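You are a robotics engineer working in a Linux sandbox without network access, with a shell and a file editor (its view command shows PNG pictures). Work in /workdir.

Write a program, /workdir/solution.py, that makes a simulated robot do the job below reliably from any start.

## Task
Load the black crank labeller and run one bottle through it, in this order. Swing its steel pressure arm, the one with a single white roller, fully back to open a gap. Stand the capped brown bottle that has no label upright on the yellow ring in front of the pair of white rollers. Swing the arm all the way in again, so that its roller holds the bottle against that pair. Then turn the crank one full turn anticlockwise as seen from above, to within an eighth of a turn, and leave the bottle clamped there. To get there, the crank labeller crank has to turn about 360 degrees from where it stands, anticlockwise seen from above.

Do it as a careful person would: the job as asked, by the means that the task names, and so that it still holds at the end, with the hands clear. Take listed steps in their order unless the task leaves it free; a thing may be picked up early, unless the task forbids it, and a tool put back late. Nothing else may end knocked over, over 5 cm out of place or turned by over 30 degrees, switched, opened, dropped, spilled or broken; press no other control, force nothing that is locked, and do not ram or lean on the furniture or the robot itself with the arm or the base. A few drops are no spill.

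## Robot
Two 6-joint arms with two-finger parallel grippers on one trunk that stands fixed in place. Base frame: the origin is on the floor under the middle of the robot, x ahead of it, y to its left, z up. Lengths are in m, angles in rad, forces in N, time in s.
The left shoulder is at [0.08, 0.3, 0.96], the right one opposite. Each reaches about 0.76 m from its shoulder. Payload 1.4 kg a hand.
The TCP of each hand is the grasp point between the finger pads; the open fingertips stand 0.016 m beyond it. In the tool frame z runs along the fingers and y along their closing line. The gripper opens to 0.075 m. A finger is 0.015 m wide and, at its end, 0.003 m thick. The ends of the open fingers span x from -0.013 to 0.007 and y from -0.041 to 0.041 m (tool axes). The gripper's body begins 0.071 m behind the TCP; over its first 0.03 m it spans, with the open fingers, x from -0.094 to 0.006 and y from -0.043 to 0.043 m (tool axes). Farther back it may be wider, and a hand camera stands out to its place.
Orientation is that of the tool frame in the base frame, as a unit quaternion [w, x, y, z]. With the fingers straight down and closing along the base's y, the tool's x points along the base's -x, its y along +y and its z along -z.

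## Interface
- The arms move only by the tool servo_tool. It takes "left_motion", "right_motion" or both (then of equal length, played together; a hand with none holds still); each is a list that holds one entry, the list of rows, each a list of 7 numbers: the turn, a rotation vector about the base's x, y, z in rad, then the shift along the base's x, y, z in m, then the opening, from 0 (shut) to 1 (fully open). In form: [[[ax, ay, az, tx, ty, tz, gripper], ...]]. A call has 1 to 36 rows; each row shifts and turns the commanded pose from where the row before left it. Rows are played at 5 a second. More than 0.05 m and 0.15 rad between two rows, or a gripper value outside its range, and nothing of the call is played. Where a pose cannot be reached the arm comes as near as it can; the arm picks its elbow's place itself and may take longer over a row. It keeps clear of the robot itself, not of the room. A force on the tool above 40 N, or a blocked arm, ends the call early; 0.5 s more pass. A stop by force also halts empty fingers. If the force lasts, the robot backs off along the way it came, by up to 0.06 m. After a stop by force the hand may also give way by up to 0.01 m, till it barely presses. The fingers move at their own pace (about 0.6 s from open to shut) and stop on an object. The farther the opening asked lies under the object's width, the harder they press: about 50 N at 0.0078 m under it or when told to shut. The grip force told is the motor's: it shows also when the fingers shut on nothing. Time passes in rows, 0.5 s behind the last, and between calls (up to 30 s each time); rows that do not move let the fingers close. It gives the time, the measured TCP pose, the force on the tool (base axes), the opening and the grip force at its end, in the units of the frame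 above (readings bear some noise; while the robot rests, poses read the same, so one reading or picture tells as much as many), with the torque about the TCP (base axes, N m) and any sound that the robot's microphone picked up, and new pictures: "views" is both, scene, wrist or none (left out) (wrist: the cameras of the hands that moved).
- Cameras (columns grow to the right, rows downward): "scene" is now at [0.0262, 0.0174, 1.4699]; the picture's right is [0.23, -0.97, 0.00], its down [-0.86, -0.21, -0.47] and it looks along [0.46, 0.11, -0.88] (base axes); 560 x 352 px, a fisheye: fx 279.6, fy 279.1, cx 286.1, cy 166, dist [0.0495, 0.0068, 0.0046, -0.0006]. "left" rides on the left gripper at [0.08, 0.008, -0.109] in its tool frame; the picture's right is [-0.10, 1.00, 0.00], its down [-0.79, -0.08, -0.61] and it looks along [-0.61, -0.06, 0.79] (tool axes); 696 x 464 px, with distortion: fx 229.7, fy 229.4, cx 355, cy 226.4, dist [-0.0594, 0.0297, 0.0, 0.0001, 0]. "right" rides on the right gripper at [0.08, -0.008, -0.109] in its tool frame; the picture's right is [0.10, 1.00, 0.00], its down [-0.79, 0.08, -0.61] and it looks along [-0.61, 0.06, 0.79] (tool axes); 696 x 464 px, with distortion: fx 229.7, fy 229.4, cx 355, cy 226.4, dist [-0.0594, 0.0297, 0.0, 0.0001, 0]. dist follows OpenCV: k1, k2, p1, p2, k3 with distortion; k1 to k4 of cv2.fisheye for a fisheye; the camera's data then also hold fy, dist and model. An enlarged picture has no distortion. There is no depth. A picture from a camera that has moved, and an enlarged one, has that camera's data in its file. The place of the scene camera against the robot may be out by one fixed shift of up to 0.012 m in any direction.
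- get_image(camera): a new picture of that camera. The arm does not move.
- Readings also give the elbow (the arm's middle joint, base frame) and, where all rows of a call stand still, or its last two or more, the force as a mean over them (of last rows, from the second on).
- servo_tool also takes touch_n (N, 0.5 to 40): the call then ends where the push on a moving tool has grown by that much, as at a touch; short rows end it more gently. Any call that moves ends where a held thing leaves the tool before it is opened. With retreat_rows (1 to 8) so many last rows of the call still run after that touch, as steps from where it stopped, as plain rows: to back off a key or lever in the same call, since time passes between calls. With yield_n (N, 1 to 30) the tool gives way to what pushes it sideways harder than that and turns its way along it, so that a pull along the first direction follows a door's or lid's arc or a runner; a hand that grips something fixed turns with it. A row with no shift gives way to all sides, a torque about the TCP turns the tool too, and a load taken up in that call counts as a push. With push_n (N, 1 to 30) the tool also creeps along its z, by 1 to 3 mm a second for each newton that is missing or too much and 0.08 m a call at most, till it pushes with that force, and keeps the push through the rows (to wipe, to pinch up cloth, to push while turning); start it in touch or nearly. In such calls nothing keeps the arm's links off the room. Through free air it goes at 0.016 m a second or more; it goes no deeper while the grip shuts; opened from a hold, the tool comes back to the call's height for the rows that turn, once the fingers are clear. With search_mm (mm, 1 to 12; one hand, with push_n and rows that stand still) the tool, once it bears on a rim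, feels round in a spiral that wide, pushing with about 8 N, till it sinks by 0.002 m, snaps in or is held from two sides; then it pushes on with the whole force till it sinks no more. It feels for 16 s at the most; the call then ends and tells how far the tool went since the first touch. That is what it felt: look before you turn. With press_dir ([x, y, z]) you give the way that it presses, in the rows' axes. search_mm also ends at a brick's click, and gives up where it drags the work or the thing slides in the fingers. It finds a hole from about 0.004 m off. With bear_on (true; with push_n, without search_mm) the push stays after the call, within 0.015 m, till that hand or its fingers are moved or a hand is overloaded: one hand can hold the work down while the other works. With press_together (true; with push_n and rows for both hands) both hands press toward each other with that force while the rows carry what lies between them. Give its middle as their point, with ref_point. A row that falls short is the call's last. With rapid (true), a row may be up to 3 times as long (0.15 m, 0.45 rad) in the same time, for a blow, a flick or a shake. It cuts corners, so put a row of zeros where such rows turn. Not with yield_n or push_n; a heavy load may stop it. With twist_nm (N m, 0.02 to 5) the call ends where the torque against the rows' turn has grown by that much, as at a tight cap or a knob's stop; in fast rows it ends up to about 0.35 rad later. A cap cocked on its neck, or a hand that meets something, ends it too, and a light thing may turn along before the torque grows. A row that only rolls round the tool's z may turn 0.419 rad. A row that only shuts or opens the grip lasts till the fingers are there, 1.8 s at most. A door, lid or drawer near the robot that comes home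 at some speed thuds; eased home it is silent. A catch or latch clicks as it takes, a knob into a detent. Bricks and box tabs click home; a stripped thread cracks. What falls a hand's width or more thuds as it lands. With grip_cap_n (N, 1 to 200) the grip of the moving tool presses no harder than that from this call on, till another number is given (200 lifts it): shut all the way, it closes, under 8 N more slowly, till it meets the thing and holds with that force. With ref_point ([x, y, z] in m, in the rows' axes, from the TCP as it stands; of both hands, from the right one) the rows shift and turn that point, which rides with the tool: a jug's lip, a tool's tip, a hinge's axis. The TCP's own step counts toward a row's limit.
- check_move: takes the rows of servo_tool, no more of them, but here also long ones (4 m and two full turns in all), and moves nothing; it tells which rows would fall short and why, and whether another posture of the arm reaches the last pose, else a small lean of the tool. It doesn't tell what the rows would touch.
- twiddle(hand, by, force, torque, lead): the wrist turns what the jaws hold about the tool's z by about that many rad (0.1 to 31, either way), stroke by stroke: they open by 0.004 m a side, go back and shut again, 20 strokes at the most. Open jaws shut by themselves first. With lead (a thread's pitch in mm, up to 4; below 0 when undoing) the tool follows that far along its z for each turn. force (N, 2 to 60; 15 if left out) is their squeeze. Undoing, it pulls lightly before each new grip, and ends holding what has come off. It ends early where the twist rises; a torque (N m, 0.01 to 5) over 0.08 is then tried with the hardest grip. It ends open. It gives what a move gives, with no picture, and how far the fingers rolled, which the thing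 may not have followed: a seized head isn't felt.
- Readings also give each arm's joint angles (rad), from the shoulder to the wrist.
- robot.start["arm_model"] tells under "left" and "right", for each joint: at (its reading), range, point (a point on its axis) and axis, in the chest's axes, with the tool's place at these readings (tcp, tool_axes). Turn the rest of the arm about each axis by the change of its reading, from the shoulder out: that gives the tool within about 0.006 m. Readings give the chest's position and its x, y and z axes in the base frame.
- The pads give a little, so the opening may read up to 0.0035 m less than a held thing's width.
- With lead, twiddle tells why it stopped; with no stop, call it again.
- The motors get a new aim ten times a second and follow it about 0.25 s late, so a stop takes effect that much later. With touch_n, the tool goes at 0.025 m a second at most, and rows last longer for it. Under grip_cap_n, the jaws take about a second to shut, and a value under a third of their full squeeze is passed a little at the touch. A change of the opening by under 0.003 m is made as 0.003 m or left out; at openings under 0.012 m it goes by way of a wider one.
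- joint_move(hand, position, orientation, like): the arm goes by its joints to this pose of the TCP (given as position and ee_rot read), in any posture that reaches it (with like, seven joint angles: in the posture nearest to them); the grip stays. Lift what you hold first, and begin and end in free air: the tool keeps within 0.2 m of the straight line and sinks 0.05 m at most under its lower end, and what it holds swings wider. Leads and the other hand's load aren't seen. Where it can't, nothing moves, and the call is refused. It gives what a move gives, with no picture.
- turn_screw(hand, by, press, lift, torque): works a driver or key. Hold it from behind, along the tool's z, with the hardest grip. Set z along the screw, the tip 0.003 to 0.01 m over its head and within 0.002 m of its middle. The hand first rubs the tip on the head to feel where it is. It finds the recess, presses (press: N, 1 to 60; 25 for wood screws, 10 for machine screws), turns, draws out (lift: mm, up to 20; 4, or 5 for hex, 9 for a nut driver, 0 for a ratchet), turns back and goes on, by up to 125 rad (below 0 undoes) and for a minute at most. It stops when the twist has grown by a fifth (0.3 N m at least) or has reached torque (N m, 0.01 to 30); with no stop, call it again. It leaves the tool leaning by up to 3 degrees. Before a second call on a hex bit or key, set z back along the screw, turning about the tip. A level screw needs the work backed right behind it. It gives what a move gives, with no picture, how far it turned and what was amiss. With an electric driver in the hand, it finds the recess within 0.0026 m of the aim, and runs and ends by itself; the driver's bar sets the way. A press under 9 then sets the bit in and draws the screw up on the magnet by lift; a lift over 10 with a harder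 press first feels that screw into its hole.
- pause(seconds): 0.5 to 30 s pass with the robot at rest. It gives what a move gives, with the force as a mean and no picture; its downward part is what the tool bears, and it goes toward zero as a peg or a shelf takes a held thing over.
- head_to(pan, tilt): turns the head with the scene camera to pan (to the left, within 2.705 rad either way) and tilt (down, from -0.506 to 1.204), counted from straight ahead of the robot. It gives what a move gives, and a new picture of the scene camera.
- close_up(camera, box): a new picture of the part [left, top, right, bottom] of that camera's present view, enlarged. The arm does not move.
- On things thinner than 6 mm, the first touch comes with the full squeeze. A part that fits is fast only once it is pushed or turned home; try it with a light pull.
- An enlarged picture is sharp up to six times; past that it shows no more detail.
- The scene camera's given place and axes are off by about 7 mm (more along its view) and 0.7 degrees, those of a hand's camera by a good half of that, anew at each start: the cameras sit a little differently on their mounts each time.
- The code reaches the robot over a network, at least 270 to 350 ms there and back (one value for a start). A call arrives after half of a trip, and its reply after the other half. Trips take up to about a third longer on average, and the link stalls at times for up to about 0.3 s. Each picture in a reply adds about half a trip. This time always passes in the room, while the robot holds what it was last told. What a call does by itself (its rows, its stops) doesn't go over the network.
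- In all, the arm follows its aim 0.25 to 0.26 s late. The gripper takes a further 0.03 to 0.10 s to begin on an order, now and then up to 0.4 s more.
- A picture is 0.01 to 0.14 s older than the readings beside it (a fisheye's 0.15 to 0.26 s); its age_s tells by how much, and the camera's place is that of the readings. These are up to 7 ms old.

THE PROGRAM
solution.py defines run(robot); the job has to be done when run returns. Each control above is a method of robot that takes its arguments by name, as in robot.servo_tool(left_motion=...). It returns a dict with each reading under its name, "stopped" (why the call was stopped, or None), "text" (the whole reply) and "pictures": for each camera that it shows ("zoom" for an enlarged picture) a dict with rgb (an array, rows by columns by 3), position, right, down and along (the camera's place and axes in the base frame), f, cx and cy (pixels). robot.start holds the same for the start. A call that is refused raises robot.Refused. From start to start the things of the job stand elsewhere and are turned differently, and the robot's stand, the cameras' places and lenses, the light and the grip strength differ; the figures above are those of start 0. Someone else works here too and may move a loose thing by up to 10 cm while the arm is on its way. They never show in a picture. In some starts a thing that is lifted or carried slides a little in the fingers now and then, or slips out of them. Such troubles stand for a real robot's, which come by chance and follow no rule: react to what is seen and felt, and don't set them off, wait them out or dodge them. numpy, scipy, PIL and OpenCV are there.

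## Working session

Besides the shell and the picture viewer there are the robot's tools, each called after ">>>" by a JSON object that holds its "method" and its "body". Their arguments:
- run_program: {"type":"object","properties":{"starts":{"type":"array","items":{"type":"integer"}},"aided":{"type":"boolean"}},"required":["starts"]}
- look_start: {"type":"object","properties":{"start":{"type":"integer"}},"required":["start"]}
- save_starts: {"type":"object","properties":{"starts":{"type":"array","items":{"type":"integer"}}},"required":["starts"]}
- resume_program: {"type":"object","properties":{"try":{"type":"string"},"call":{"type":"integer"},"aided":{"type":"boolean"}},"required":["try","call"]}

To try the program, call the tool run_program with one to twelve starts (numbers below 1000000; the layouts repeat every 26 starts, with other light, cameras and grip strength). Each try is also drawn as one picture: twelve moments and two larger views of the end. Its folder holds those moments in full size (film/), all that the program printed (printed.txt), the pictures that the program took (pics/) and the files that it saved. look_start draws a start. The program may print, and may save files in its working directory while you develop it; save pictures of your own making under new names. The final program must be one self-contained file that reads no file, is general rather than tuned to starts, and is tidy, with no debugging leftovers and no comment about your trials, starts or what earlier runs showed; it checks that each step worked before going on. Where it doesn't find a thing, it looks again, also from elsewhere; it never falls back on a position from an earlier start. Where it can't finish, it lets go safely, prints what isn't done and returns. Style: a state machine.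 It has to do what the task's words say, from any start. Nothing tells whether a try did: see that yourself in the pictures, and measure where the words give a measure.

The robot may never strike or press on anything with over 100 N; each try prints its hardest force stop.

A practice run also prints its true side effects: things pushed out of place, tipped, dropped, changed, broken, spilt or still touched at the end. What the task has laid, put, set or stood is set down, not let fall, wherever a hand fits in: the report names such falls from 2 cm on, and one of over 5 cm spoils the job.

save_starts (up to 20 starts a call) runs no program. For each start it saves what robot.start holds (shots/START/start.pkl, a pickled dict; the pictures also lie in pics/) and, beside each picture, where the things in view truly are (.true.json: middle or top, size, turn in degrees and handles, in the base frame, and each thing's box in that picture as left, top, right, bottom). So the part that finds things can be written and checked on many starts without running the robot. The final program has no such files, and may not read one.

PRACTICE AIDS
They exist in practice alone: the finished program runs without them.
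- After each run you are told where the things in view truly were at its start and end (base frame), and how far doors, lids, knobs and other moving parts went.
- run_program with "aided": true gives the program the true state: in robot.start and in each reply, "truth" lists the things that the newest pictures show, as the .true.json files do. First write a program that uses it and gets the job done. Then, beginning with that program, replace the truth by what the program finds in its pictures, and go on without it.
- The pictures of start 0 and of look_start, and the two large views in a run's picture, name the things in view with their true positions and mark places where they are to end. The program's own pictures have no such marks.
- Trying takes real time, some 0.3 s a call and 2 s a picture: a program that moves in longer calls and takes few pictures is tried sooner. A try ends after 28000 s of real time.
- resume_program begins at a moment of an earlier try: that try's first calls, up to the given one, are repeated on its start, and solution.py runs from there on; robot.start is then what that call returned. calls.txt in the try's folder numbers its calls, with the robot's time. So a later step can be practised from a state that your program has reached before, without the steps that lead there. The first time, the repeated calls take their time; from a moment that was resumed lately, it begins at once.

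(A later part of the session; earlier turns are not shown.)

>>> {"method": "run_program", "body": {"starts": [1,2,3,4,5,6,7,8,18,20], "aided": true}}

```text
start 1: the program ran to its end; ended at 39 s after 19 calls; force stops 0; side effects: none; picture: runs/012_start1/film.png
truly, at the start (base frame, m): crank labeller pressure arm middle [0.571, 0.183, 0.965], turned to 50.0 degrees (shut 0.0, open 50.0); unlabelled full bottle middle [0.42, -0.121, 0.945], turned -107.0 degrees; labeller cradle top [0.62, 0.16, 0.93], turned -90.0 degrees; crank labeller crank middle [0.66, -0.043, 1.067], turned to 0.0 degrees (shut 0.0, open 360.0); open amber bottle middle [0.4, 0.418, 0.945], turned 0.0 degrees; bottle cap middle [0.4, -0.7, 0.986], turned 0.0 degrees; ginger syrup bottle middle [0.4, -0.7, 0.945], turned 0.0 degrees; crank labeller pressure roller middle [0.598, 0.16, 0.97], turned to -0.0 degrees (shut 0.0, open 360.0); unshrunk neck band middle [0.49, -0.64, 0.912], turned 0.0 degrees; bottle cap middle [0.4, -0.78, 0.986], turned 0.0 degrees; mint syrup bottle middle [0.4, -0.78, 0.945], turned 0.0 degrees; crank labeller left drive roller middle [0.648, 0.18, 0.958], turned to 0.0 degrees (shut 0.0, open 360.0); unshrunk neck band middle [0.539, -0.647, 0.912], turned 0.0 degrees; unshrunk neck band middle [0.498, -0.704, 0.912], turned 0.0 degrees; crank labeller right drive roller middle [0.648, 0.14, 0.958], turned to 0.0 degrees (shut 0.0, open 360.0); bottle cap middle [0.42, -0.121, 0.986], turned -107.0 degrees
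truly, at the end (base frame, m): crank labeller pressure arm middle [0.571, 0.183, 0.965], turned to 50.0 degrees (shut 0.0, open 50.0); unlabelled full bottle middle [0.42, -0.121, 0.945], turned -107.0 degrees; labeller cradle top [0.62, 0.16, 0.93], turned -90.0 degrees; crank labeller crank middle [0.66, -0.043, 1.067], turned to 0.0 degrees (shut 0.0, open 360.0); open amber bottle middle [0.4, 0.418, 0.945], turned 0.0 degrees; bottle cap middle [0.42, -0.121, 0.986], turned -107.0 degrees; crank labeller right drive roller middle [0.648, 0.14, 0.958], turned to 0.0 degrees (shut 0.0, open 360.0); crank labeller pressure roller middle [0.598, 0.16, 0.97], turned to -0.0 degrees (shut 0.0, open 360.0); shrink oven door middle [0.658, -0.355, 1.039], turned to 0.0 degrees (shut 0.0, open 120.0); crank labeller left drive roller middle [0.648, 0.18, 0.958], turned to 0.0 degrees (shut 0.0, open 360.0); crank labeller label reel middle [0.775, 0.21, 0.966], turned to 0.0 degrees (shut 0.0, open 360.0); open amber bottle middle [0.4, 0.688, 0.945], turned 0.0 degrees; air rinser power switch middle [0.717, 0.515, 1.03], turned to 0.0 degrees (shut 0.0, open 90.0); shrink oven run button middle [0.667, -0.505, 1.0], slid to -0.0 (shut 0.0, open 0.004); shrink oven heat dial middle [0.658, -0.525, 1.078], turned to -0.0 degrees (shut 0.0, open 120.0)
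truly, parts that move: crank labeller pressure arm turns from 0 (shut) to 50 (open) degrees: 50 at the start, 50 to 50 on the way, 50 at the end; crank labeller crank turns from 0 (shut) to 360 (open) degrees: 0 at the start, 0 to 0 on the way, 0 at the end; crank labeller pressure roller turns from 0 (shut) to 360 (open) degrees: -0 at the start, -0 to -0 on the way, -0 at the end; crank labeller left drive roller turns from 0 (shut) to 360 (open) degrees: 0 at the start, 0 to 0 on the way, 0 at the end; crank labeller right drive roller turns from 0 (shut) to 360 (open) degrees: 0 at the start, 0 to 0 on the way, 0 at the end; crank labeller label reel turns from 0 (shut) to 360 (open) degrees: 0 at the start, 0 to 0 on the way, 0 at the end; air rinser power switch turns from 0 (shut) to 90 (open) degrees: 0 at the start, 0 to 0 on the way, 0 at the end; shrink oven door turns from 0 (shut) to 120 (open) degrees: 0 at the start, 0 to 0 on the way, 0 at the end
l t 9.6 at [0.4506 0.2701 1.1379] lag [ 0.6  0.1 -2.1] [-0.1  0.8  0.3] F [ 2.8 -0.8  2.1] M [-0.07, 0.1, 0.06] w 0.075 0.1 
l t 15.1 at [0.4692 0.2501 1.1218] lag [-0.8  0.1  1.8] [-0.5 -0.4 -0.1] F [-1.3  0.  -1. ] M [-0.03, -0.01, 0.02] w 0.075 0.0 
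  register look 0.53 [-2.8  1.6 -5.6] [ 0.8  1.3 -2.3]
l t 19.8 at [ 0.3779 -0.0727  1.1063] lag [-2.3  1.7 -2.2] [ 0.4  0.2 -0.4] F [ 2.6 -1.6  1.6] M [0.03, 0.07, -0.09] w 0.075 0.0 
  register hover 0.57 [ 9.8  0.6 -5.3] [ 4.   2.2 -2.2]
l t 22.6 at [ 0.3988 -0.093   1.0176] lag [1.2 1.8 1.7] [ 0.4 -0.3 -0. ] F [-0.1 -0.9  1.1] M [0.05, 0.01, -0.03] w 0.075 0.1 
  register pre 0.65 [ 6.8  4.6 -6.2] [ 3.7  1.7 -2.3]
l t 25.0 at [ 0.3794 -0.0739  1.1026] lag [-0.8  0.6 -5.8] [ 0.6  0.2 -0.1] F [ 0.9 -0.5 -2.8] M [-0.07, -0.06, -0.05] w 0.075 0.0 
l t 29.3 at [0.3544 0.357  1.1301] lag [ 4.4 -3.   0.1] [ 0.5 -0.2  0.1] F [ 3.9 -0.4  4.5] M [0.01, -0.06, 0.07] w 0.075 0.0 
r t 32.0 at [ 0.3476 -0.3046  1.1467] lag [-2.4 -4.6 -3.3] [-0.4  1.4 -0.1] F [ 2.8 -0.8  0.6] M [-0.04, 0.08, 0.05] w 0.075 0.0 
r t 35.4 at [ 0.4989 -0.1336  1.1441] lag [-1.1 -3.6  4.1] [ 0.  -0.1  0.2] F [-0.4 -0.6  0.1] M [0.02, 0.07, -0.02] w 0.075 0.0 
  register rlook 0.57 [-10.4   5.    2.6] [ 2.  -0.8 -1.7]
r t 38.6 at [ 0.5891 -0.0818  1.1079] lag [-0.9 -1.8  7.9] [ 0.5 -0.4  0.1] F [ 1.1 -0.3  2.2] M [-0.05, 0.11, 0.06] w 0.075 0.0 
  register rfwd 0.71 [-10.4   5.9   2.6] [ 2.5 -0.8 -0.7]

start 2: the program ran to its end; ended at 39 s after 19 calls; force stops 0; side effects: none; picture: runs/012_start2/film.png
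truly, at the start (base frame, m): crank labeller pressure arm middle [0.571, 0.183, 0.965], turned to 50.0 degrees (shut 0.0, open 50.0); unlabelled full bottle middle [0.4, -0.124, 0.945], turned -114.0 degrees; labeller cradle top [0.62, 0.16, 0.93], turned -90.0 degrees; crank labeller crank middle [0.66, -0.043, 1.067], turned to 0.0 degrees (shut 0.0, open 360.0); open amber bottle middle [0.384, 0.43, 0.945], turned 0.0 degrees; bottle cap middle [0.4, -0.7, 0.986], turned 0.0 degrees; ginger syrup bottle middle [0.4, -0.7, 0.945], turned 0.0 degrees; crank labeller pressure roller middle [0.598, 0.16, 0.97], turned to -0.0 degrees (shut 0.0, open 360.0); unshrunk neck band middle [0.49, -0.64, 0.912], turned 0.0 degrees; bottle cap middle [0.4, -0.78, 0.986], turned 0.0 degrees; crank labeller left drive roller middle [0.648, 0.18, 0.958], turned to 0.0 degrees (shut 0.0, open 360.0); bottle cap middle [0.4, -0.124, 0.986], turned -114.0 degrees; mint syrup bottle middle [0.4, -0.78, 0.945], turned 0.0 degrees; unshrunk neck band middle [0.539, -0.647, 0.912], turned 0.0 degrees; unshrunk neck band middle [0.498, -0.704, 0.912], turned 0.0 degrees; crank labeller right drive roller middle [0.648, 0.14, 0.958], turned to 0.0 degrees (shut 0.0, open 360.0)
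truly, at the end (base frame, m): crank labeller pressure arm middle [0.571, 0.183, 0.965], turned to 50.0 degrees (shut 0.0, open 50.0); unlabelled full bottle middle [0.4, -0.124, 0.945], turned -114.0 degrees; labeller cradle top [0.62, 0.16, 0.93], turned -90.0 degrees; crank labeller crank middle [0.66, -0.043, 1.067], turned to 0.0 degrees (shut 0.0, open 360.0); open amber bottle middle [0.384, 0.43, 0.945], turned 0.0 degrees; bottle cap middle [0.4, -0.124, 0.986], turned -114.0 degrees; crank labeller right drive roller middle [0.648, 0.14, 0.958], turned to 0.0 degrees (shut 0.0, open 360.0); crank labeller pressure roller middle [0.598, 0.16, 0.97], turned to -0.0 degrees (shut 0.0, open 360.0); shrink oven door middle [0.658, -0.355, 1.039], turned to 0.0 degrees (shut 0.0, open 120.0); crank labeller left drive roller middle [0.648, 0.18, 0.958], turned to 0.0 degrees (shut 0.0, open 360.0); crank labeller label reel middle [0.775, 0.21, 0.966], turned to 0.0 degrees (shut 0.0, open 360.0); open amber bottle middle [0.384, 0.7, 0.945], turned 0.0 degrees; air rinser power switch middle [0.717, 0.515, 1.03], turned to 0.0 degrees (shut 0.0, open 90.0); air rinser rinse button middle [0.727, 0.515, 0.96], slid to -0.0 (shut 0.0, open 0.004)
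truly, parts that move: crank labeller pressure arm turns from 0 (shut) to 50 (open) degrees: 50 at the start, 50 to 50 on the way, 50 at the end; crank labeller crank turns from 0 (shut) to 360 (open) degrees: 0 at the start, 0 to 0 on the way, 0 at the end; crank labeller pressure roller turns from 0 (shut) to 360 (open) degrees: -0 at the start, -0 to -0 on the way, -0 at the end; crank labeller left drive roller turns from 0 (shut) to 360 (open) degrees: 0 at the start, 0 to 0 on the way, 0 at the end; crank labeller right drive roller turns from 0 (shut) to 360 (open) degrees: 0 at the start, 0 to 0 on the way, 0 at the end; crank labeller label reel turns from 0 (shut) to 360 (open) degrees: 0 at the start, 0 to 0 on the way, 0 at the end; shrink oven door turns from 0 (shut) to 120 (open) degrees: 0 at the start, 0 to 0 on the way, 0 at the end; shrink oven heat dial turns from 0 (shut) to 120 (open) degrees: -0 at the start, -0 to -0 on the way, -0 at the end
l t 9.2 at [0.4511 0.2694 1.1393] lag [ 1.1 -0.6 -0.7] [0.  0.8 0.2] F [ 1.5 -0.7  1.6] M [0.01, 0.05, 0.03] w 0.0751 0.0 
l t 14.6 at [0.4684 0.2506 1.1218] lag [-1.6  0.6  1.8] [-0.3 -0.6  0.3] F [-4.2  0.4 -4.7] M [-0.02, -0.07, 0.03] w 0.0751 0.1 
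  register look 0.56 [1.2 3.6 2.5] [ 0.3 -1.1  2.5]
l t 19.4 at [ 0.3629 -0.0759  1.1072] lag [ 1.2  0.3 -1.2] [ 0.3  0.3 -0.2] F [ 1.2 -0.7  0. ] M [0.02, 0.02, -0.07] w 0.0751 0.0 
  register hover 0.6 [10.3 -1.6 10.5] [0.4 2.3 1.8]
l t 22.1 at [ 0.3788 -0.096   1.0201] lag [0.4 1.1 4.2] [-0.4  0.1  0.2] F [2.  0.4 1.8] M [0.0, 0.04, -0.06] w 0.0751 0.0 
  register pre 0.67 [-0.6  6.2 11.8] [-0.4  2.   0.9]
l t 24.4 at [ 0.3623 -0.0761  1.1033] lag [ 0.6  0.1 -5.1] [ 0.1  0.2 -0.3] F [-1.1  2.9 -3.2] M [-0.05, -0.03, -0.01] w 0.0751 0.0 
l t 28.8 at [0.3532 0.3597 1.131 ] lag [ 3.2 -0.3  1. ] [ 0.2 -0.4 -0.2] F [3.2 2.1 3. ] M [-0.01, -0.02, -0.06] w 0.0751 0.1 
r t 31.4 at [ 0.3495 -0.3027  1.1444] lag [-0.5 -2.7 -5.6] [-0.5  1.1 -0. ] F [-2.5 -0.8 -5.3] M [-0.05, 0.0, 0.03] w 0.0751 0.0 
r t 34.8 at [ 0.4976 -0.131   1.1453] lag [-2.4 -1.   5.3] [ 0.1 -0.5  0.2] F [-1.9 -0.6 -0.1] M [-0.01, 0.01, 0.03] w 0.0751 0.1 
  register rlook 0.53 [ 5.2 -5.2 -9. ] [0.2 2.8 0.1]
r t 38.2 at [ 0.5898 -0.0812  1.1081] lag [-0.2 -1.2  8.1] [ 0.6 -0.6  0.2] F [ 0.2 -0.9  2. ] M [0.0, 0.08, 0.04] w 0.0751 0.0 
  register rfwd 0.6 [ 8.9 -0.4 -9.4] [-1.2  2.9 -3. ]

start 3: the program ran to its end; ended at 38 s after 19 calls; force stops 0; side effects: none; picture: runs/012_start3/film.png
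truly, at the start (base frame, m): crank labeller pressure arm middle [0.571, 0.183, 0.965], turned to 50.0 degrees (shut 0.0, open 50.0); unlabelled full bottle middle [0.381, -0.12, 0.945], turned 0.0 degrees; labeller cradle top [0.62, 0.16, 0.93], turned -90.0 degrees; crank labeller crank middle [0.66, -0.043, 1.067], turned to 0.0 degrees (shut 0.0, open 360.0); open amber bottle middle [0.381, 0.43, 0.945], turned 0.0 degrees; bottle cap middle [0.4, -0.7, 0.986], turned 0.0 degrees; ginger syrup bottle middle [0.4, -0.7, 0.945], turned 0.0 degrees; unshrunk neck band middle [0.49, -0.64, 0.912], turned 0.0 degrees; crank labeller pressure roller middle [0.598, 0.16, 0.97], turned to -0.0 degrees (shut 0.0, open 360.0); bottle cap middle [0.381, -0.12, 0.986], turned 0.0 degrees; bottle cap middle [0.4, -0.78, 0.986], turned 0.0 degrees; unshrunk neck band middle [0.539, -0.647, 0.912], turned 0.0 degrees; crank labeller left drive roller middle [0.648, 0.18, 0.958], turned to 0.0 degrees (shut 0.0, open 360.0); mint syrup bottle middle [0.4, -0.78, 0.945], turned 0.0 degrees; unshrunk neck band middle [0.498, -0.704, 0.912], turned 0.0 degrees; crank labeller right drive roller middle [0.648, 0.14, 0.958], turned to 0.0 degrees (shut 0.0, open 360.0)
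truly, at the end (base frame, m): crank labeller pressure arm middle [0.571, 0.183, 0.965], turned to 50.0 degrees (shut 0.0, open 50.0); unlabelled full bottle middle [0.381, -0.12, 0.945], turned 0.0 degrees; labeller cradle top [0.62, 0.16, 0.93], turned -90.0 degrees; crank labeller crank middle [0.66, -0.043, 1.067], turned to 0.0 degrees (shut 0.0, open 360.0); open amber bottle middle [0.381, 0.43, 0.945], turned 0.0 degrees; bottle cap middle [0.381, -0.12, 0.986], turned 0.0 degrees; crank labeller right drive roller middle [0.648, 0.14, 0.958], turned to 0.0 degrees (shut 0.0, open 360.0); crank labeller pressure roller middle [0.598, 0.16, 0.97], turned to -0.0 degrees (shut 0.0, open 360.0); shrink oven door middle [0.658, -0.355, 1.039], turned to 0.0 degrees (shut 0.0, open 120.0); crank labeller left drive roller middle [0.648, 0.18, 0.958], turned to 0.0 degrees (shut 0.0, open 360.0); crank labeller label reel middle [0.775, 0.21, 0.966], turned to 0.0 degrees (shut 0.0, open 360.0); open amber bottle middle [0.381, 0.7, 0.945], turned 0.0 degrees; air rinser power switch middle [0.717, 0.515, 1.03], turned to 0.0 degrees (shut 0.0, open 90.0); air rinser rinse button middle [0.727, 0.515, 0.96], slid to -0.0 (shut 0.0, open 0.004); shrink oven heat dial middle [0.658, -0.525, 1.078], turned to -0.0 degrees (shut 0.0, open 120.0)
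truly, parts that move: crank labeller pressure arm turns from 0 (shut) to 50 (open) degrees: 50 at the start, 50 to 50 on the way, 50 at the end; crank labeller crank turns from 0 (shut) to 360 (open) degrees: 0 at the start, 0 to 0 on the way, 0 at the end; crank labeller pressure roller turns from 0 (shut) to 360 (open) degrees: -0 at the start, -0 to -0 on the way, -0 at the end; crank labeller left drive roller turns from 0 (shut) to 360 (open) degrees: 0 at the start, 0 to 0 on the way, 0 at the end; crank labeller right drive roller turns from 0 (shut) to 360 (open) degrees: 0 at the start, 0 to 0 on the way, 0 at the end; crank labeller label reel turns from 0 (shut) to 360 (open) degrees: 0 at the start, 0 to 0 on the way, 0 at the end; shrink oven heat dial turns from 0 (shut) to 120 (open) degrees: -0 at the start, -0 to -0 on the way, -0 at the end; shrink oven door turns from 0 (shut) to 120 (open) degrees: 0 at the start, 0 to 0 on the way, 0 at the end
l t 9.1 at [0.4501 0.2691 1.1383] lag [ 0.1 -0.9 -1.7] [0.  0.5 0.3] F [ 2.6 -1.2  1.9] M [0.0, 0.05, 0.01] w 0.0749 0.1 
l t 14.5 at [0.4686 0.25   1.1211] lag [-1.4 -0.   1.1] [-0.3 -0.3  0.1] F [-5.5  0.  -5.4] M [-0.04, -0.07, 0.03] w 0.0749 0.0 
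  register look 0.52 [ 1.6 -0.8  8.5] [-1.6 -3.2 -1.9]
l t 19.1 at [ 0.3439 -0.0715  1.1066] lag [ 0.1 -0.2 -1.8] [ 0.6  0.8 -0.4] F [ 1.5 -2.4  2.5] M [0.05, 0.05, -0.07] w 0.0749 0.1 
  register hover 0.59 [ 10.9 -10.7  11.9] [-2.4  0.8 -2.9]
l t 21.7 at [ 0.3605 -0.0935  1.0215] lag [ 0.4 -0.9  5.6] [-0.6  0.4  0.1] F [ 0.6 -0.8  1.4] M [-0.01, 0.04, -0.05] w 0.0749 0.1 
  register pre 0.69 [-9.4 -2.7 14. ] [-2.7 -0.2 -3.3]
l t 24.0 at [ 0.3413 -0.0713  1.1124] lag [-2.5  0.   4. ] [-0.4 -0.5  0.1] F [-4.3  5.6 -4.2] M [-0.09, -0.09, 0.05] w 0.0749 0.1 
l t 28.3 at [0.353  0.3597 1.1308] lag [ 3.  -0.3  0.8] [-0.2 -0.   0. ] F [4.9 1.4 5. ] M [-0.02, 0.02, -0.05] w 0.0749 0.1 
r t 30.9 at [ 0.3493 -0.3028  1.1432] lag [-0.7 -2.8 -6.8] [-0.2  1.4 -0.2] F [ 0.7 -0.5 -3.5] M [-0.11, 0.05, 0.03] w 0.0749 0.1 
r t 34.3 at [ 0.499  -0.132   1.1447] lag [-1.  -2.   4.7] [ 0.2 -0.4  0.1] F [ 0.6 -1.1  0.8] M [-0.04, 0.01, 0.01] w 0.0749 0.1 
  register rlook 0.56 [ 12.5  -1.2 -25.2] [-4.5  4.9  0.4]
r t 37.6 at [ 0.5894 -0.0822  1.1075] lag [-0.6 -2.2  7.5] [ 0.4 -0.4 -0.1] F [ 0.  -0.6  3.2] M [-0.03, 0.11, 0.04] w 0.0749 0.0 
  register rfwd 0.68 [ 25.3   2.  -26.8] [-5.2  5.1 -0.7]

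start 4: the program ran to its end; ended at 39 s after 20 calls; force stops 0; side effects: none; picture: runs/012_start4/film.png
truly, at the start (base frame, m): crank labeller pressure arm middle [0.571, 0.133, 0.965], turned to 50.0 degrees (shut 0.0, open 50.0); unlabelled full bottle middle [0.385, -0.187, 0.945], turned -99.0 degrees; labeller cradle top [0.62, 0.11, 0.93], turned -90.0 degrees; crank labeller crank middle [0.66, -0.093, 1.067], turned to 0.0 degrees (shut 0.0, open 360.0); open amber bottle middle [0.388, 0.38, 0.945], turned 0.0 degrees; bottle cap middle [0.385, -0.187, 0.986], turned -99.0 degrees; bottle cap middle [0.4, -0.75, 0.986], turned 0.0 degrees; ginger syrup bottle middle [0.4, -0.75, 0.945], turned 0.0 degrees; crank labeller pressure roller middle [0.598, 0.11, 0.97], turned to -0.0 degrees (shut 0.0, open 360.0); unshrunk neck band middle [0.49, -0.69, 0.912], turned 0.0 degrees; open amber bottle middle [0.388, 0.65, 0.945], turned 0.0 degrees; crank labeller left drive roller middle [0.648, 0.13, 0.958], turned to 0.0 degrees (shut 0.0, open 360.0); unshrunk neck band middle [0.539, -0.697, 0.912], turned 0.0 degrees; bottle cap middle [0.4, -0.83, 0.986], turned 0.0 degrees; unshrunk neck band middle [0.498, -0.754, 0.912], turned 0.0 degrees; crank labeller right drive roller middle [0.648, 0.09, 0.958], turned to 0.0 degrees (shut 0.0, open 360.0)
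truly, at the end (base frame, m): crank labeller pressure arm middle [0.571, 0.133, 0.965], turned to 50.0 degrees (shut 0.0, open 50.0); unlabelled full bottle middle [0.385, -0.187, 0.945], turned -99.0 degrees; labeller cradle top [0.62, 0.11, 0.93], turned -90.0 degrees; crank labeller crank middle [0.66, -0.093, 1.067], turned to 0.0 degrees (shut 0.0, open 360.0); open amber bottle middle [0.388, 0.38, 0.945], turned 0.0 degrees; bottle cap middle [0.385, -0.187, 0.986], turned -99.0 degrees; crank labeller right drive roller middle [0.648, 0.09, 0.958], turned to 0.0 degrees (shut 0.0, open 360.0); crank labeller pressure roller middle [0.598, 0.11, 0.97], turned to -0.0 degrees (shut 0.0, open 360.0); shrink oven door middle [0.658, -0.405, 1.039], turned to 0.0 degrees (shut 0.0, open 120.0); crank labeller left drive roller middle [0.648, 0.13, 0.958], turned to 0.0 degrees (shut 0.0, open 360.0); crank labeller label reel middle [0.775, 0.16, 0.966], turned to 0.0 degrees (shut 0.0, open 360.0); open amber bottle middle [0.388, 0.65, 0.945], turned 0.0 degrees; air rinser power switch middle [0.717, 0.465, 1.03], turned to 0.0 degrees (shut 0.0, open 90.0); air rinser rinse button middle [0.727, 0.465, 0.96], slid to -0.0 (shut 0.0, open 0.004); shrink oven heat dial middle [0.658, -0.575, 1.078], turned to 0.0 degrees (shut 0.0, open 120.0)
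truly, parts that move: crank labeller pressure arm turns from 0 (shut) to 50 (open) degrees: 50 at the start, 50 to 50 on the way, 50 at the end; crank labeller crank turns from 0 (shut) to 360 (open) degrees: 0 at the start, 0 to 0 on the way, 0 at the end; crank labeller pressure roller turns from 0 (shut) to 360 (open) degrees: -0 at the start, -0 to -0 on the way, -0 at the end; crank labeller left drive roller turns from 0 (shut) to 360 (open) degrees: 0 at the start, 0 to 0 on the way, 0 at the end; crank labeller right drive roller turns from 0 (shut) to 360 (open) degrees: 0 at the start, 0 to 0 on the way, 0 at the end; crank labeller label reel turns from 0 (shut) to 360 (open) degrees: 0 at the start, 0 to 0 on the way, 0 at the end; air rinser power switch turns from 0 (shut) to 90 (open) degrees: 0 at the start, 0 to 0 on the way, 0 at the end; shrink oven door turns from 0 (shut) to 120 (open) degrees: 0 at the start, 0 to 0 on the way, 0 at the end
l t 10.1 at [0.4518 0.2216 1.1394] lag [ 1.8  1.6 -0.6] [-0.1  0.7  0.3] F [3.  0.1 2.3] M [-0.01, 0.03, 0.06] w 0.0749 0.2 
l t 15.7 at [0.4697 0.2005 1.122 ] lag [-0.3  0.5  2. ] [-0.7 -0.6  0.1] F [1.5 1.  1.3] M [-0.08, -0.01, -0.05] w 0.0749 0.1 
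  register look 0.54 [ 4.4  1.2 -1.9] [-0.2 -1.2  0.3]
l t 20.2 at [ 0.3485 -0.1354  1.1092] lag [-2.5  0.6  0.8] [ 0.2  0.3 -0.4] F [-3.   5.2 -3.3] M [0.1, 0.07, -0.04] w 0.0749 0.0 
  register hover 0.13 [ 0.1 -2.9 -3.8] [-0.3 -0.6 -2.9]
l t 22.9 at [ 0.3625 -0.1589  1.0231] lag [-3.4 -0.6  7.2] [-0.4 -0.3 -0.3] F [-1.5  2.2  1.1] M [0.0, 0.04, -0.05] w 0.0749 0.0 
  register pre 0.73 [ 2.6 -7.7 -5.6] [ 0.  -1.   0.3]
l t 25.2 at [ 0.3514 -0.1381  1.1001] lag [ 0.4 -2.1 -8.3] [ 0.5  0.5 -0.1] F [-0.5 -0.9 -2.8] M [-0.03, -0.06, 0.03] w 0.0749 0.0 
l t 29.1 at [0.3526 0.3109 1.1334] lag [2.6 0.9 3.4] [ 0.1 -0.7  0.2] F [ 3.1 -1.3  3.7] M [0.02, 0.0, 0.08] w 0.0749 0.0 
r t 31.2 at [ 0.3478 -0.3532  1.1461] lag [-2.2 -3.2 -3.9] [-0.2  1.3 -0.2] F [-2.   0.2 -3.2] M [-0.06, -0.01, 0.04] w 0.0749 0.0 
r t 34.7 at [ 0.497  -0.1831  1.1471] lag [-3.  -3.1  7.1] [-0.1 -0.2  0.3] F [-0.9 -0.8  2. ] M [-0.03, 0.09, 0.04] w 0.0749 0.0 
  register rlook 0.53 [-4.5 -2.3  9. ] [-0.2 -0.8  0.1]
r t 37.9 at [ 0.5892 -0.1323  1.109 ] lag [-0.8 -2.3  9. ] [ 0.  -0.4  0.1] F [ 0.3 -0.7  2.7] M [-0.04, 0.14, -0.03] w 0.0749 0.0 
  register rfwd 0.63 [-7.4 -3.2  8.6] [-0.5 -0.7 -0. ]

start 5: the program ran to its end; ended at 39 s after 19 calls; force stops 0; side effects: none; picture: runs/012_start5/film.png
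truly, at the start (base frame, m): crank labeller pressure arm middle [0.571, 0.183, 0.965], turned to 50.0 degrees (shut 0.0, open 50.0); unlabelled full bottle middle [0.4, -0.118, 0.945], turned -75.0 degrees; labeller cradle top [0.62, 0.16, 0.93], turned -90.0 degrees; crank labeller crank middle [0.66, -0.043, 1.067], turned to 0.0 degrees (shut 0.0, open 360.0); open amber bottle middle [0.418, 0.43, 0.945], turned 0.0 degrees; bottle cap middle [0.4, -0.7, 0.986], turned 0.0 degrees; ginger syrup bottle middle [0.4, -0.7, 0.945], turned 0.0 degrees; crank labeller pressure roller middle [0.598, 0.16, 0.97], turned to -0.0 degrees (shut 0.0, open 360.0); unshrunk neck band middle [0.49, -0.64, 0.912], turned 0.0 degrees; bottle cap middle [0.4, -0.78, 0.986], turned 0.0 degrees; crank labeller left drive roller middle [0.648, 0.18, 0.958], turned to 0.0 degrees (shut 0.0, open 360.0); mint syrup bottle middle [0.4, -0.78, 0.945], turned 0.0 degrees; unshrunk neck band middle [0.539, -0.647, 0.912], turned 0.0 degrees; unshrunk neck band middle [0.498, -0.704, 0.912], turned 0.0 degrees; bottle cap middle [0.4, -0.118, 0.986], turned -75.0 degrees; crank labeller right drive roller middle [0.648, 0.14, 0.958], turned to 0.0 degrees (shut 0.0, open 360.0)
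truly, at the end (base frame, m): crank labeller pressure arm middle [0.571, 0.183, 0.965], turned to 50.0 degrees (shut 0.0, open 50.0); unlabelled full bottle middle [0.4, -0.118, 0.945], turned -75.0 degrees; labeller cradle top [0.62, 0.16, 0.93], turned -90.0 degrees; crank labeller crank middle [0.66, -0.043, 1.067], turned to 0.0 degrees (shut 0.0, open 360.0); bottle cap middle [0.4, -0.118, 0.986], turned -75.0 degrees; open amber bottle middle [0.418, 0.43, 0.945], turned 0.0 degrees; crank labeller right drive roller middle [0.648, 0.14, 0.958], turned to 0.0 degrees (shut 0.0, open 360.0); crank labeller pressure roller middle [0.598, 0.16, 0.97], turned to -0.0 degrees (shut 0.0, open 360.0); shrink oven door middle [0.658, -0.355, 1.039], turned to 0.0 degrees (shut 0.0, open 120.0); crank labeller left drive roller middle [0.648, 0.18, 0.958], turned to 0.0 degrees (shut 0.0, open 360.0); crank labeller label reel middle [0.775, 0.21, 0.966], turned to 0.0 degrees (shut 0.0, open 360.0); open amber bottle middle [0.418, 0.7, 0.945], turned 0.0 degrees; air rinser power switch middle [0.717, 0.515, 1.03], turned to 0.0 degrees (shut 0.0, open 90.0); shrink oven run button middle [0.667, -0.505, 1.0], slid to -0.0 (shut 0.0, open 0.004); shrink oven heat dial middle [0.658, -0.525, 1.078], turned to -0.0 degrees (shut 0.0, open 120.0)
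truly, parts that move: crank labeller pressure arm turns from 0 (shut) to 50 (open) degrees: 50 at the start, 50 to 50 on the way, 50 at the end; crank labeller crank turns from 0 (shut) to 360 (open) degrees: 0 at the start, 0 to 0 on the way, 0 at the end; crank labeller pressure roller turns from 0 (shut) to 360 (open) degrees: -0 at the start, -0 to -0 on the way, -0 at the end; crank labeller left drive roller turns from 0 (shut) to 360 (open) degrees: 0 at the start, 0 to 0 on the way, 0 at the end; crank labeller right drive roller turns from 0 (shut) to 360 (open) degrees: 0 at the start, 0 to 0 on the way, 0 at the end; crank labeller label reel turns from 0 (shut) to 360 (open) degrees: 0 at the start, 0 to 0 on the way, 0 at the end; air rinser power switch turns from 0 (shut) to 90 (open) degrees: 0 at the start, 0 to 0 on the way, 0 at the end; shrink oven door turns from 0 (shut) to 120 (open) degrees: 0 at the start, 0 to 0 on the way, 0 at the end
l t 9.2 at [0.4505 0.2697 1.1384] lag [ 0.5 -0.3 -1.6] [-0.1  0.5  0.1] F [ 2.9 -1.5  1.1] M [0.02, 0.05, 0.06] w 0.0749 0.1 
l t 14.6 at [0.4684 0.25   1.1225] lag [-1.6 -0.   2.5] [-0.4 -0.5  0.2] F [-3.4  1.3 -4.2] M [-0.06, -0.04, 0.0] w 0.0749 0.0 
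  register look 0.5 [ 3.   4.9 -5.7] [-2.4  4.1  3. ]
l t 19.2 at [ 0.3619 -0.0708  1.1029] lag [ 0.6 -0.3 -5.6] [ 0.8  0.7 -0.1] F [ 3.2 -4.1  3.9] M [0.07, 0.04, -0.07] w 0.0749 0.1 
  register hover 0.53 [17.9  3.1 -4.9] [2.9 7.2 2.9]
l t 21.9 at [ 0.3788 -0.0908  1.0153] lag [ 0.6  0.4 -0.6] [ 0.4  0.1 -0.2] F [ 3.2 -2.3  1.7] M [0.04, -0.01, -0.06] w 0.0749 0.0 
  register pre 0.6 [14.4 12.  -3.4] [1.9 7.4 1.2]
l t 24.4 at [ 0.3625 -0.071   1.1   ] lag [ 1.2 -0.6 -8.4] [ 0.6  0.3 -0.4] F [-0.5  4.6 -5.3] M [-0.08, -0.04, -0.1] w 0.0749 0.0 
l t 28.9 at [0.3521 0.3599 1.1308] lag [ 2.1 -0.1  0.8] [ 0.2 -0.3  0.1] F [ 0.4 -1.4 -1.1] M [0.11, -0.13, 0.02] w 0.0749 0.1 
r t 31.5 at [ 0.3494 -0.3017  1.1452] lag [-0.6 -1.7 -4.8] [-0.3  1.1 -0.2] F [ 2.  -2.4  1.8] M [-0.02, 0.11, 0.06] w 0.0749 0.0 
r t 35.0 at [ 0.4981 -0.1316  1.1427] lag [-1.9 -1.6  2.7] [-0.   0.1  0.2] F [-1.  -1.1 -1.2] M [-0.04, 0.02, 0.04] w 0.0749 0.2 
  register rlook 0.53 [ 5.7  1.9 -0.7] [1.5 2.2 1.9]
r t 38.3 at [ 0.5898 -0.0812  1.1062] lag [-0.2 -1.2  6.2] [ 0.4 -0.1  0.2] F [-0.2 -0.6  0.9] M [0.03, 0.03, 0.05] w 0.0749 0.1 
  register rfwd 0.57 [6.6 4.5 0.9] [-0.6  1.5 -1.2]

start 6: the program ran to its end; ended at 39 s after 19 calls; force stops 0; side effects: none; picture: runs/012_start6/film.png
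truly, at the start (base frame, m): crank labeller pressure arm middle [0.571, 0.183, 0.965], turned to 50.0 degrees (shut 0.0, open 50.0); unlabelled full bottle middle [0.402, -0.108, 0.945], turned -89.0 degrees; labeller cradle top [0.62, 0.16, 0.93], turned -90.0 degrees; crank labeller crank middle [0.66, -0.043, 1.067], turned to 0.0 degrees (shut 0.0, open 360.0); open amber bottle middle [0.419, 0.43, 0.945], turned 0.0 degrees; bottle cap middle [0.4, -0.7, 0.986], turned 0.0 degrees; ginger syrup bottle middle [0.4, -0.7, 0.945], turned 0.0 degrees; crank labeller pressure roller middle [0.598, 0.16, 0.97], turned to -0.0 degrees (shut 0.0, open 360.0); unshrunk neck band middle [0.49, -0.64, 0.912], turned 0.0 degrees; bottle cap middle [0.4, -0.78, 0.986], turned 0.0 degrees; crank labeller left drive roller middle [0.648, 0.18, 0.958], turned to 0.0 degrees (shut 0.0, open 360.0); mint syrup bottle middle [0.4, -0.78, 0.945], turned 0.0 degrees; unshrunk neck band middle [0.539, -0.647, 0.912], turned 0.0 degrees; unshrunk neck band middle [0.498, -0.704, 0.912], turned 0.0 degrees; crank labeller right drive roller middle [0.648, 0.14, 0.958], turned to 0.0 degrees (shut 0.0, open 360.0); bottle cap middle [0.402, -0.108, 0.986], turned -89.0 degrees
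truly, at the end (base frame, m): crank labeller pressure arm middle [0.571, 0.183, 0.965], turned to 50.0 degrees (shut 0.0, open 50.0); unlabelled full bottle middle [0.402, -0.108, 0.945], turned -89.0 degrees; labeller cradle top [0.62, 0.16, 0.93], turned -90.0 degrees; crank labeller crank middle [0.66, -0.043, 1.067], turned to 0.0 degrees (shut 0.0, open 360.0); bottle cap middle [0.402, -0.108, 0.986], turned -89.0 degrees; open amber bottle middle [0.419, 0.43, 0.945], turned 0.0 degrees; crank labeller right drive roller middle [0.648, 0.14, 0.958], turned to 0.0 degrees (shut 0.0, open 360.0); crank labeller pressure roller middle [0.598, 0.16, 0.97], turned to -0.0 degrees (shut 0.0, open 360.0); shrink oven door middle [0.658, -0.355, 1.039], turned to 0.0 degrees (shut 0.0, open 120.0); crank labeller left drive roller middle [0.648, 0.18, 0.958], turned to 0.0 degrees (shut 0.0, open 360.0); crank labeller label reel middle [0.775, 0.21, 0.966], turned to 0.0 degrees (shut 0.0, open 360.0); open amber bottle middle [0.419, 0.7, 0.945], turned 0.0 degrees; air rinser power switch middle [0.717, 0.515, 1.03], turned to 0.0 degrees (shut 0.0, open 90.0); air rinser rinse button middle [0.727, 0.515, 0.96], slid to -0.0 (shut 0.0, open 0.004); shrink oven heat dial middle [0.658, -0.525, 1.078], turned to -0.0 degrees (shut 0.0, open 120.0)
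truly, parts that move: crank labeller pressure arm turns from 0 (shut) to 50 (open) degrees: 50 at the start, 50 to 50 on the way, 50 at the end; crank labeller crank turns from 0 (shut) to 360 (open) degrees: 0 at the start, 0 to 0 on the way, 0 at the end; crank labeller pressure roller turns from 0 (shut) to 360 (open) degrees: -0 at the start, -0 to -0 on the way, -0 at the end; crank labeller left drive roller turns from 0 (shut) to 360 (open) degrees: 0 at the start, 0 to 0 on the way, 0 at the end; crank labeller right drive roller turns from 0 (shut) to 360 (open) degrees: 0 at the start, 0 to 0 on the way, 0 at the end; crank labeller label reel turns from 0 (shut) to 360 (open) degrees: 0 at the start, 0 to 0 on the way, 0 at the end; air rinser power switch turns from 0 (shut) to 90 (open) degrees: 0 at the start, 0 to 0 on the way, 0 at the end; shrink oven door turns from 0 (shut) to 120 (open) degrees: 0 at the start, 0 to 0 on the way, 0 at the end
l t 9.2 at [0.4493 0.2693 1.1399] lag [-0.7 -0.7 -0.1] [-0.1  0.4  0. ] F [ 1.1 -1.3  0.4] M [-0.03, 0.04, 0.05] w 0.075 0.1 
l t 14.6 at [0.4686 0.2505 1.121 ] lag [-1.4  0.5  1. ] [-0.7 -0.3  0.4] F [-5.3 -0.6 -4.4] M [-0.04, -0.05, 0.03] w 0.075 0.0 
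  register look 0.55 [-9.1  5.9 -0.7] [ 0.4 -2.  -1.3]
l t 19.1 at [ 0.3638 -0.062   1.1092] lag [ 1.1 -1.   0.8] [-0.3  0.2 -0.5] F [ 1.4 -0.9  2.3] M [0.08, 0.04, -0.07] w 0.075 0.1 
  register hover 0.55 [ 2.6 -4.2  2.9] [ 1.3  0.8 -0.5]
l t 22.0 at [ 0.38   -0.0841  1.0181] lag [ 0.1 -2.5  2.2] [-0.6  0.2  0.3] F [ 1.9 -2.   1.9] M [-0.01, 0.1, 0.01] w 0.075 0.0 
  register pre 0.68 [-1.6  3.8 -9.9] [-0.2 -3.  -1.4]
l t 24.5 at [ 0.3613 -0.0593  1.1082] lag [-1.3  1.7 -0.2] [ 0.1 -0.5 -0.1] F [-4.4  7.  -7.6] M [-0.04, -0.1, -0.06] w 0.075 0.0 
l t 28.6 at [0.3523 0.3608 1.1284] lag [ 2.3  0.8 -1.6] [ 0.1 -0.   0.5] F [-0.7 -0.8 -2.9] M [0.01, -0.12, 0.09] w 0.075 0.1 
r t 31.4 at [ 0.3513 -0.3018  1.1436] lag [ 1.3 -1.8 -6.4] [-0.4  1.6 -0.3] F [ 2.2 -2.4  0.6] M [-0.07, 0.15, 0.01] w 0.075 0.1 
r t 34.9 at [ 0.4993 -0.1313  1.1432] lag [-0.7 -1.3  3.2] [-0.   0.   0.1] F [1.8 0.9 1.4] M [-0.04, 0.08, 0.04] w 0.075 0.0 
  register rlook 0.56 [  0.3  -4.8 -10.3] [-2.   2.6 -1.1]
r t 38.2 at [ 0.5882 -0.0835  1.1073] lag [-1.8 -3.5  7.3] [ 0.5 -0.5  0.1] F [-0.7 -0.2  1.7] M [-0.05, 0.08, 0.01] w 0.075 0.2 
  register rfwd 0.53 [  7.1  -2.7 -11.6] [-3.3  4.4  0.3]

start 7: the program ran to its end; ended at 39 s after 19 calls; force stops 0; side effects: none; picture: runs/012_start7/film.png
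truly, at the start (base frame, m): crank labeller pressure arm middle [0.571, 0.183, 0.965], turned to 50.0 degrees (shut 0.0, open 50.0); unlabelled full bottle middle [0.414, -0.133, 0.945], turned 5.0 degrees; labeller cradle top [0.62, 0.16, 0.93], turned -90.0 degrees; crank labeller crank middle [0.66, -0.043, 1.067], turned to 0.0 degrees (shut 0.0, open 360.0); open amber bottle middle [0.413, 0.43, 0.945], turned 0.0 degrees; bottle cap middle [0.4, -0.7, 0.986], turned 0.0 degrees; ginger syrup bottle middle [0.4, -0.7, 0.945], turned 0.0 degrees; crank labeller pressure roller middle [0.598, 0.16, 0.97], turned to -0.0 degrees (shut 0.0, open 360.0); unshrunk neck band middle [0.49, -0.64, 0.912], turned 0.0 degrees; bottle cap middle [0.4, -0.78, 0.986], turned 0.0 degrees; mint syrup bottle middle [0.4, -0.78, 0.945], turned 0.0 degrees; crank labeller left drive roller middle [0.648, 0.18, 0.958], turned to 0.0 degrees (shut 0.0, open 360.0); unshrunk neck band middle [0.539, -0.647, 0.912], turned 0.0 degrees; unshrunk neck band middle [0.498, -0.704, 0.912], turned 0.0 degrees; bottle cap middle [0.414, -0.133, 0.986], turned 5.0 degrees; crank labeller right drive roller middle [0.648, 0.14, 0.958], turned to 0.0 degrees (shut 0.0, open 360.0)
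truly, at the end (base frame, m): crank labeller pressure arm middle [0.571, 0.183, 0.965], turned to 50.0 degrees (shut 0.0, open 50.0); unlabelled full bottle middle [0.414, -0.133, 0.945], turned 5.0 degrees; labeller cradle top [0.62, 0.16, 0.93], turned -90.0 degrees; crank labeller crank middle [0.66, -0.043, 1.067], turned to 0.0 degrees (shut 0.0, open 360.0); open amber bottle middle [0.413, 0.43, 0.945], turned 0.0 degrees; bottle cap middle [0.414, -0.133, 0.986], turned 5.0 degrees; crank labeller right drive roller middle [0.648, 0.14, 0.958], turned to 0.0 degrees (shut 0.0, open 360.0); crank labeller pressure roller middle [0.598, 0.16, 0.97], turned to -0.0 degrees (shut 0.0, open 360.0); shrink oven door middle [0.658, -0.355, 1.039], turned to 0.0 degrees (shut 0.0, open 120.0); crank labeller left drive roller middle [0.648, 0.18, 0.958], turned to 0.0 degrees (shut 0.0, open 360.0); crank labeller label reel middle [0.775, 0.21, 0.966], turned to 0.0 degrees (shut 0.0, open 360.0); open amber bottle middle [0.413, 0.7, 0.945], turned 0.0 degrees; air rinser power switch middle [0.717, 0.515, 1.03], turned to 0.0 degrees (shut 0.0, open 90.0); shrink oven run button middle [0.667, -0.505, 1.0], slid to -0.0 (shut 0.0, open 0.004)
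truly, parts that move: crank labeller pressure arm turns from 0 (shut) to 50 (open) degrees: 50 at the start, 50 to 50 on the way, 50 at the end; crank labeller crank turns from 0 (shut) to 360 (open) degrees: 0 at the start, 0 to 0 on the way, 0 at the end; crank labeller pressure roller turns from 0 (shut) to 360 (open) degrees: -0 at the start, -0 to -0 on the way, -0 at the end; crank labeller left drive roller turns from 0 (shut) to 360 (open) degrees: 0 at the start, 0 to 0 on the way, 0 at the end; crank labeller right drive roller turns from 0 (shut) to 360 (open) degrees: 0 at the start, 0 to 0 on the way, 0 at the end; crank labeller label reel turns from 0 (shut) to 360 (open) degrees: 0 at the start, 0 to 0 on the way, 0 at the end; air rinser power switch turns from 0 (shut) to 90 (open) degrees: 0 at the start, 0 to 0 on the way, 0 at the end; shrink oven door turns from 0 (shut) to 120 (open) degrees: 0 at the start, 0 to 0 on the way, 0 at the end
l t 9.3 at [0.4518 0.2699 1.1391] lag [ 1.8 -0.1 -0.9] [0.1 0.7 0.1] F [ 1.7 -1.3  2.7] M [0.04, 0.08, 0.01] w 0.0751 0.1 
l t 14.8 at [0.4691 0.2507 1.1215] lag [-0.9  0.7  1.5] [-0.3 -0.5  0.3] F [-4.   1.  -4.4] M [-0.07, -0.06, 0.01] w 0.0751 0.2 
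  register look 0.56 [ 5.   1.5 -7.5] [1.6 1.1 2.5]
l t 19.4 at [ 0.3774 -0.0832  1.107 ] lag [ 2.2  2.3 -1.4] [ 0.3 -0.  -0.3] F [ 1.5 -1.1  1.7] M [0.01, 0.01, -0.02] w 0.0751 0.1 
  register hover 0.59 [  8.   -3.8 -14.6] [ 2.6 -0.4  2.9]
l t 22.0 at [ 0.3925 -0.1075  1.0262] lag [ 0.3 -1.2 10.3] [-0.2 -0.9 -0.1] F [-0.8  0.1  2.2] M [0.11, -0.03, 0.01] w 0.0751 0.1 
  register pre 0.73 [  7.   -5.3 -15.8] [ 2.8 -0.9  3.2]
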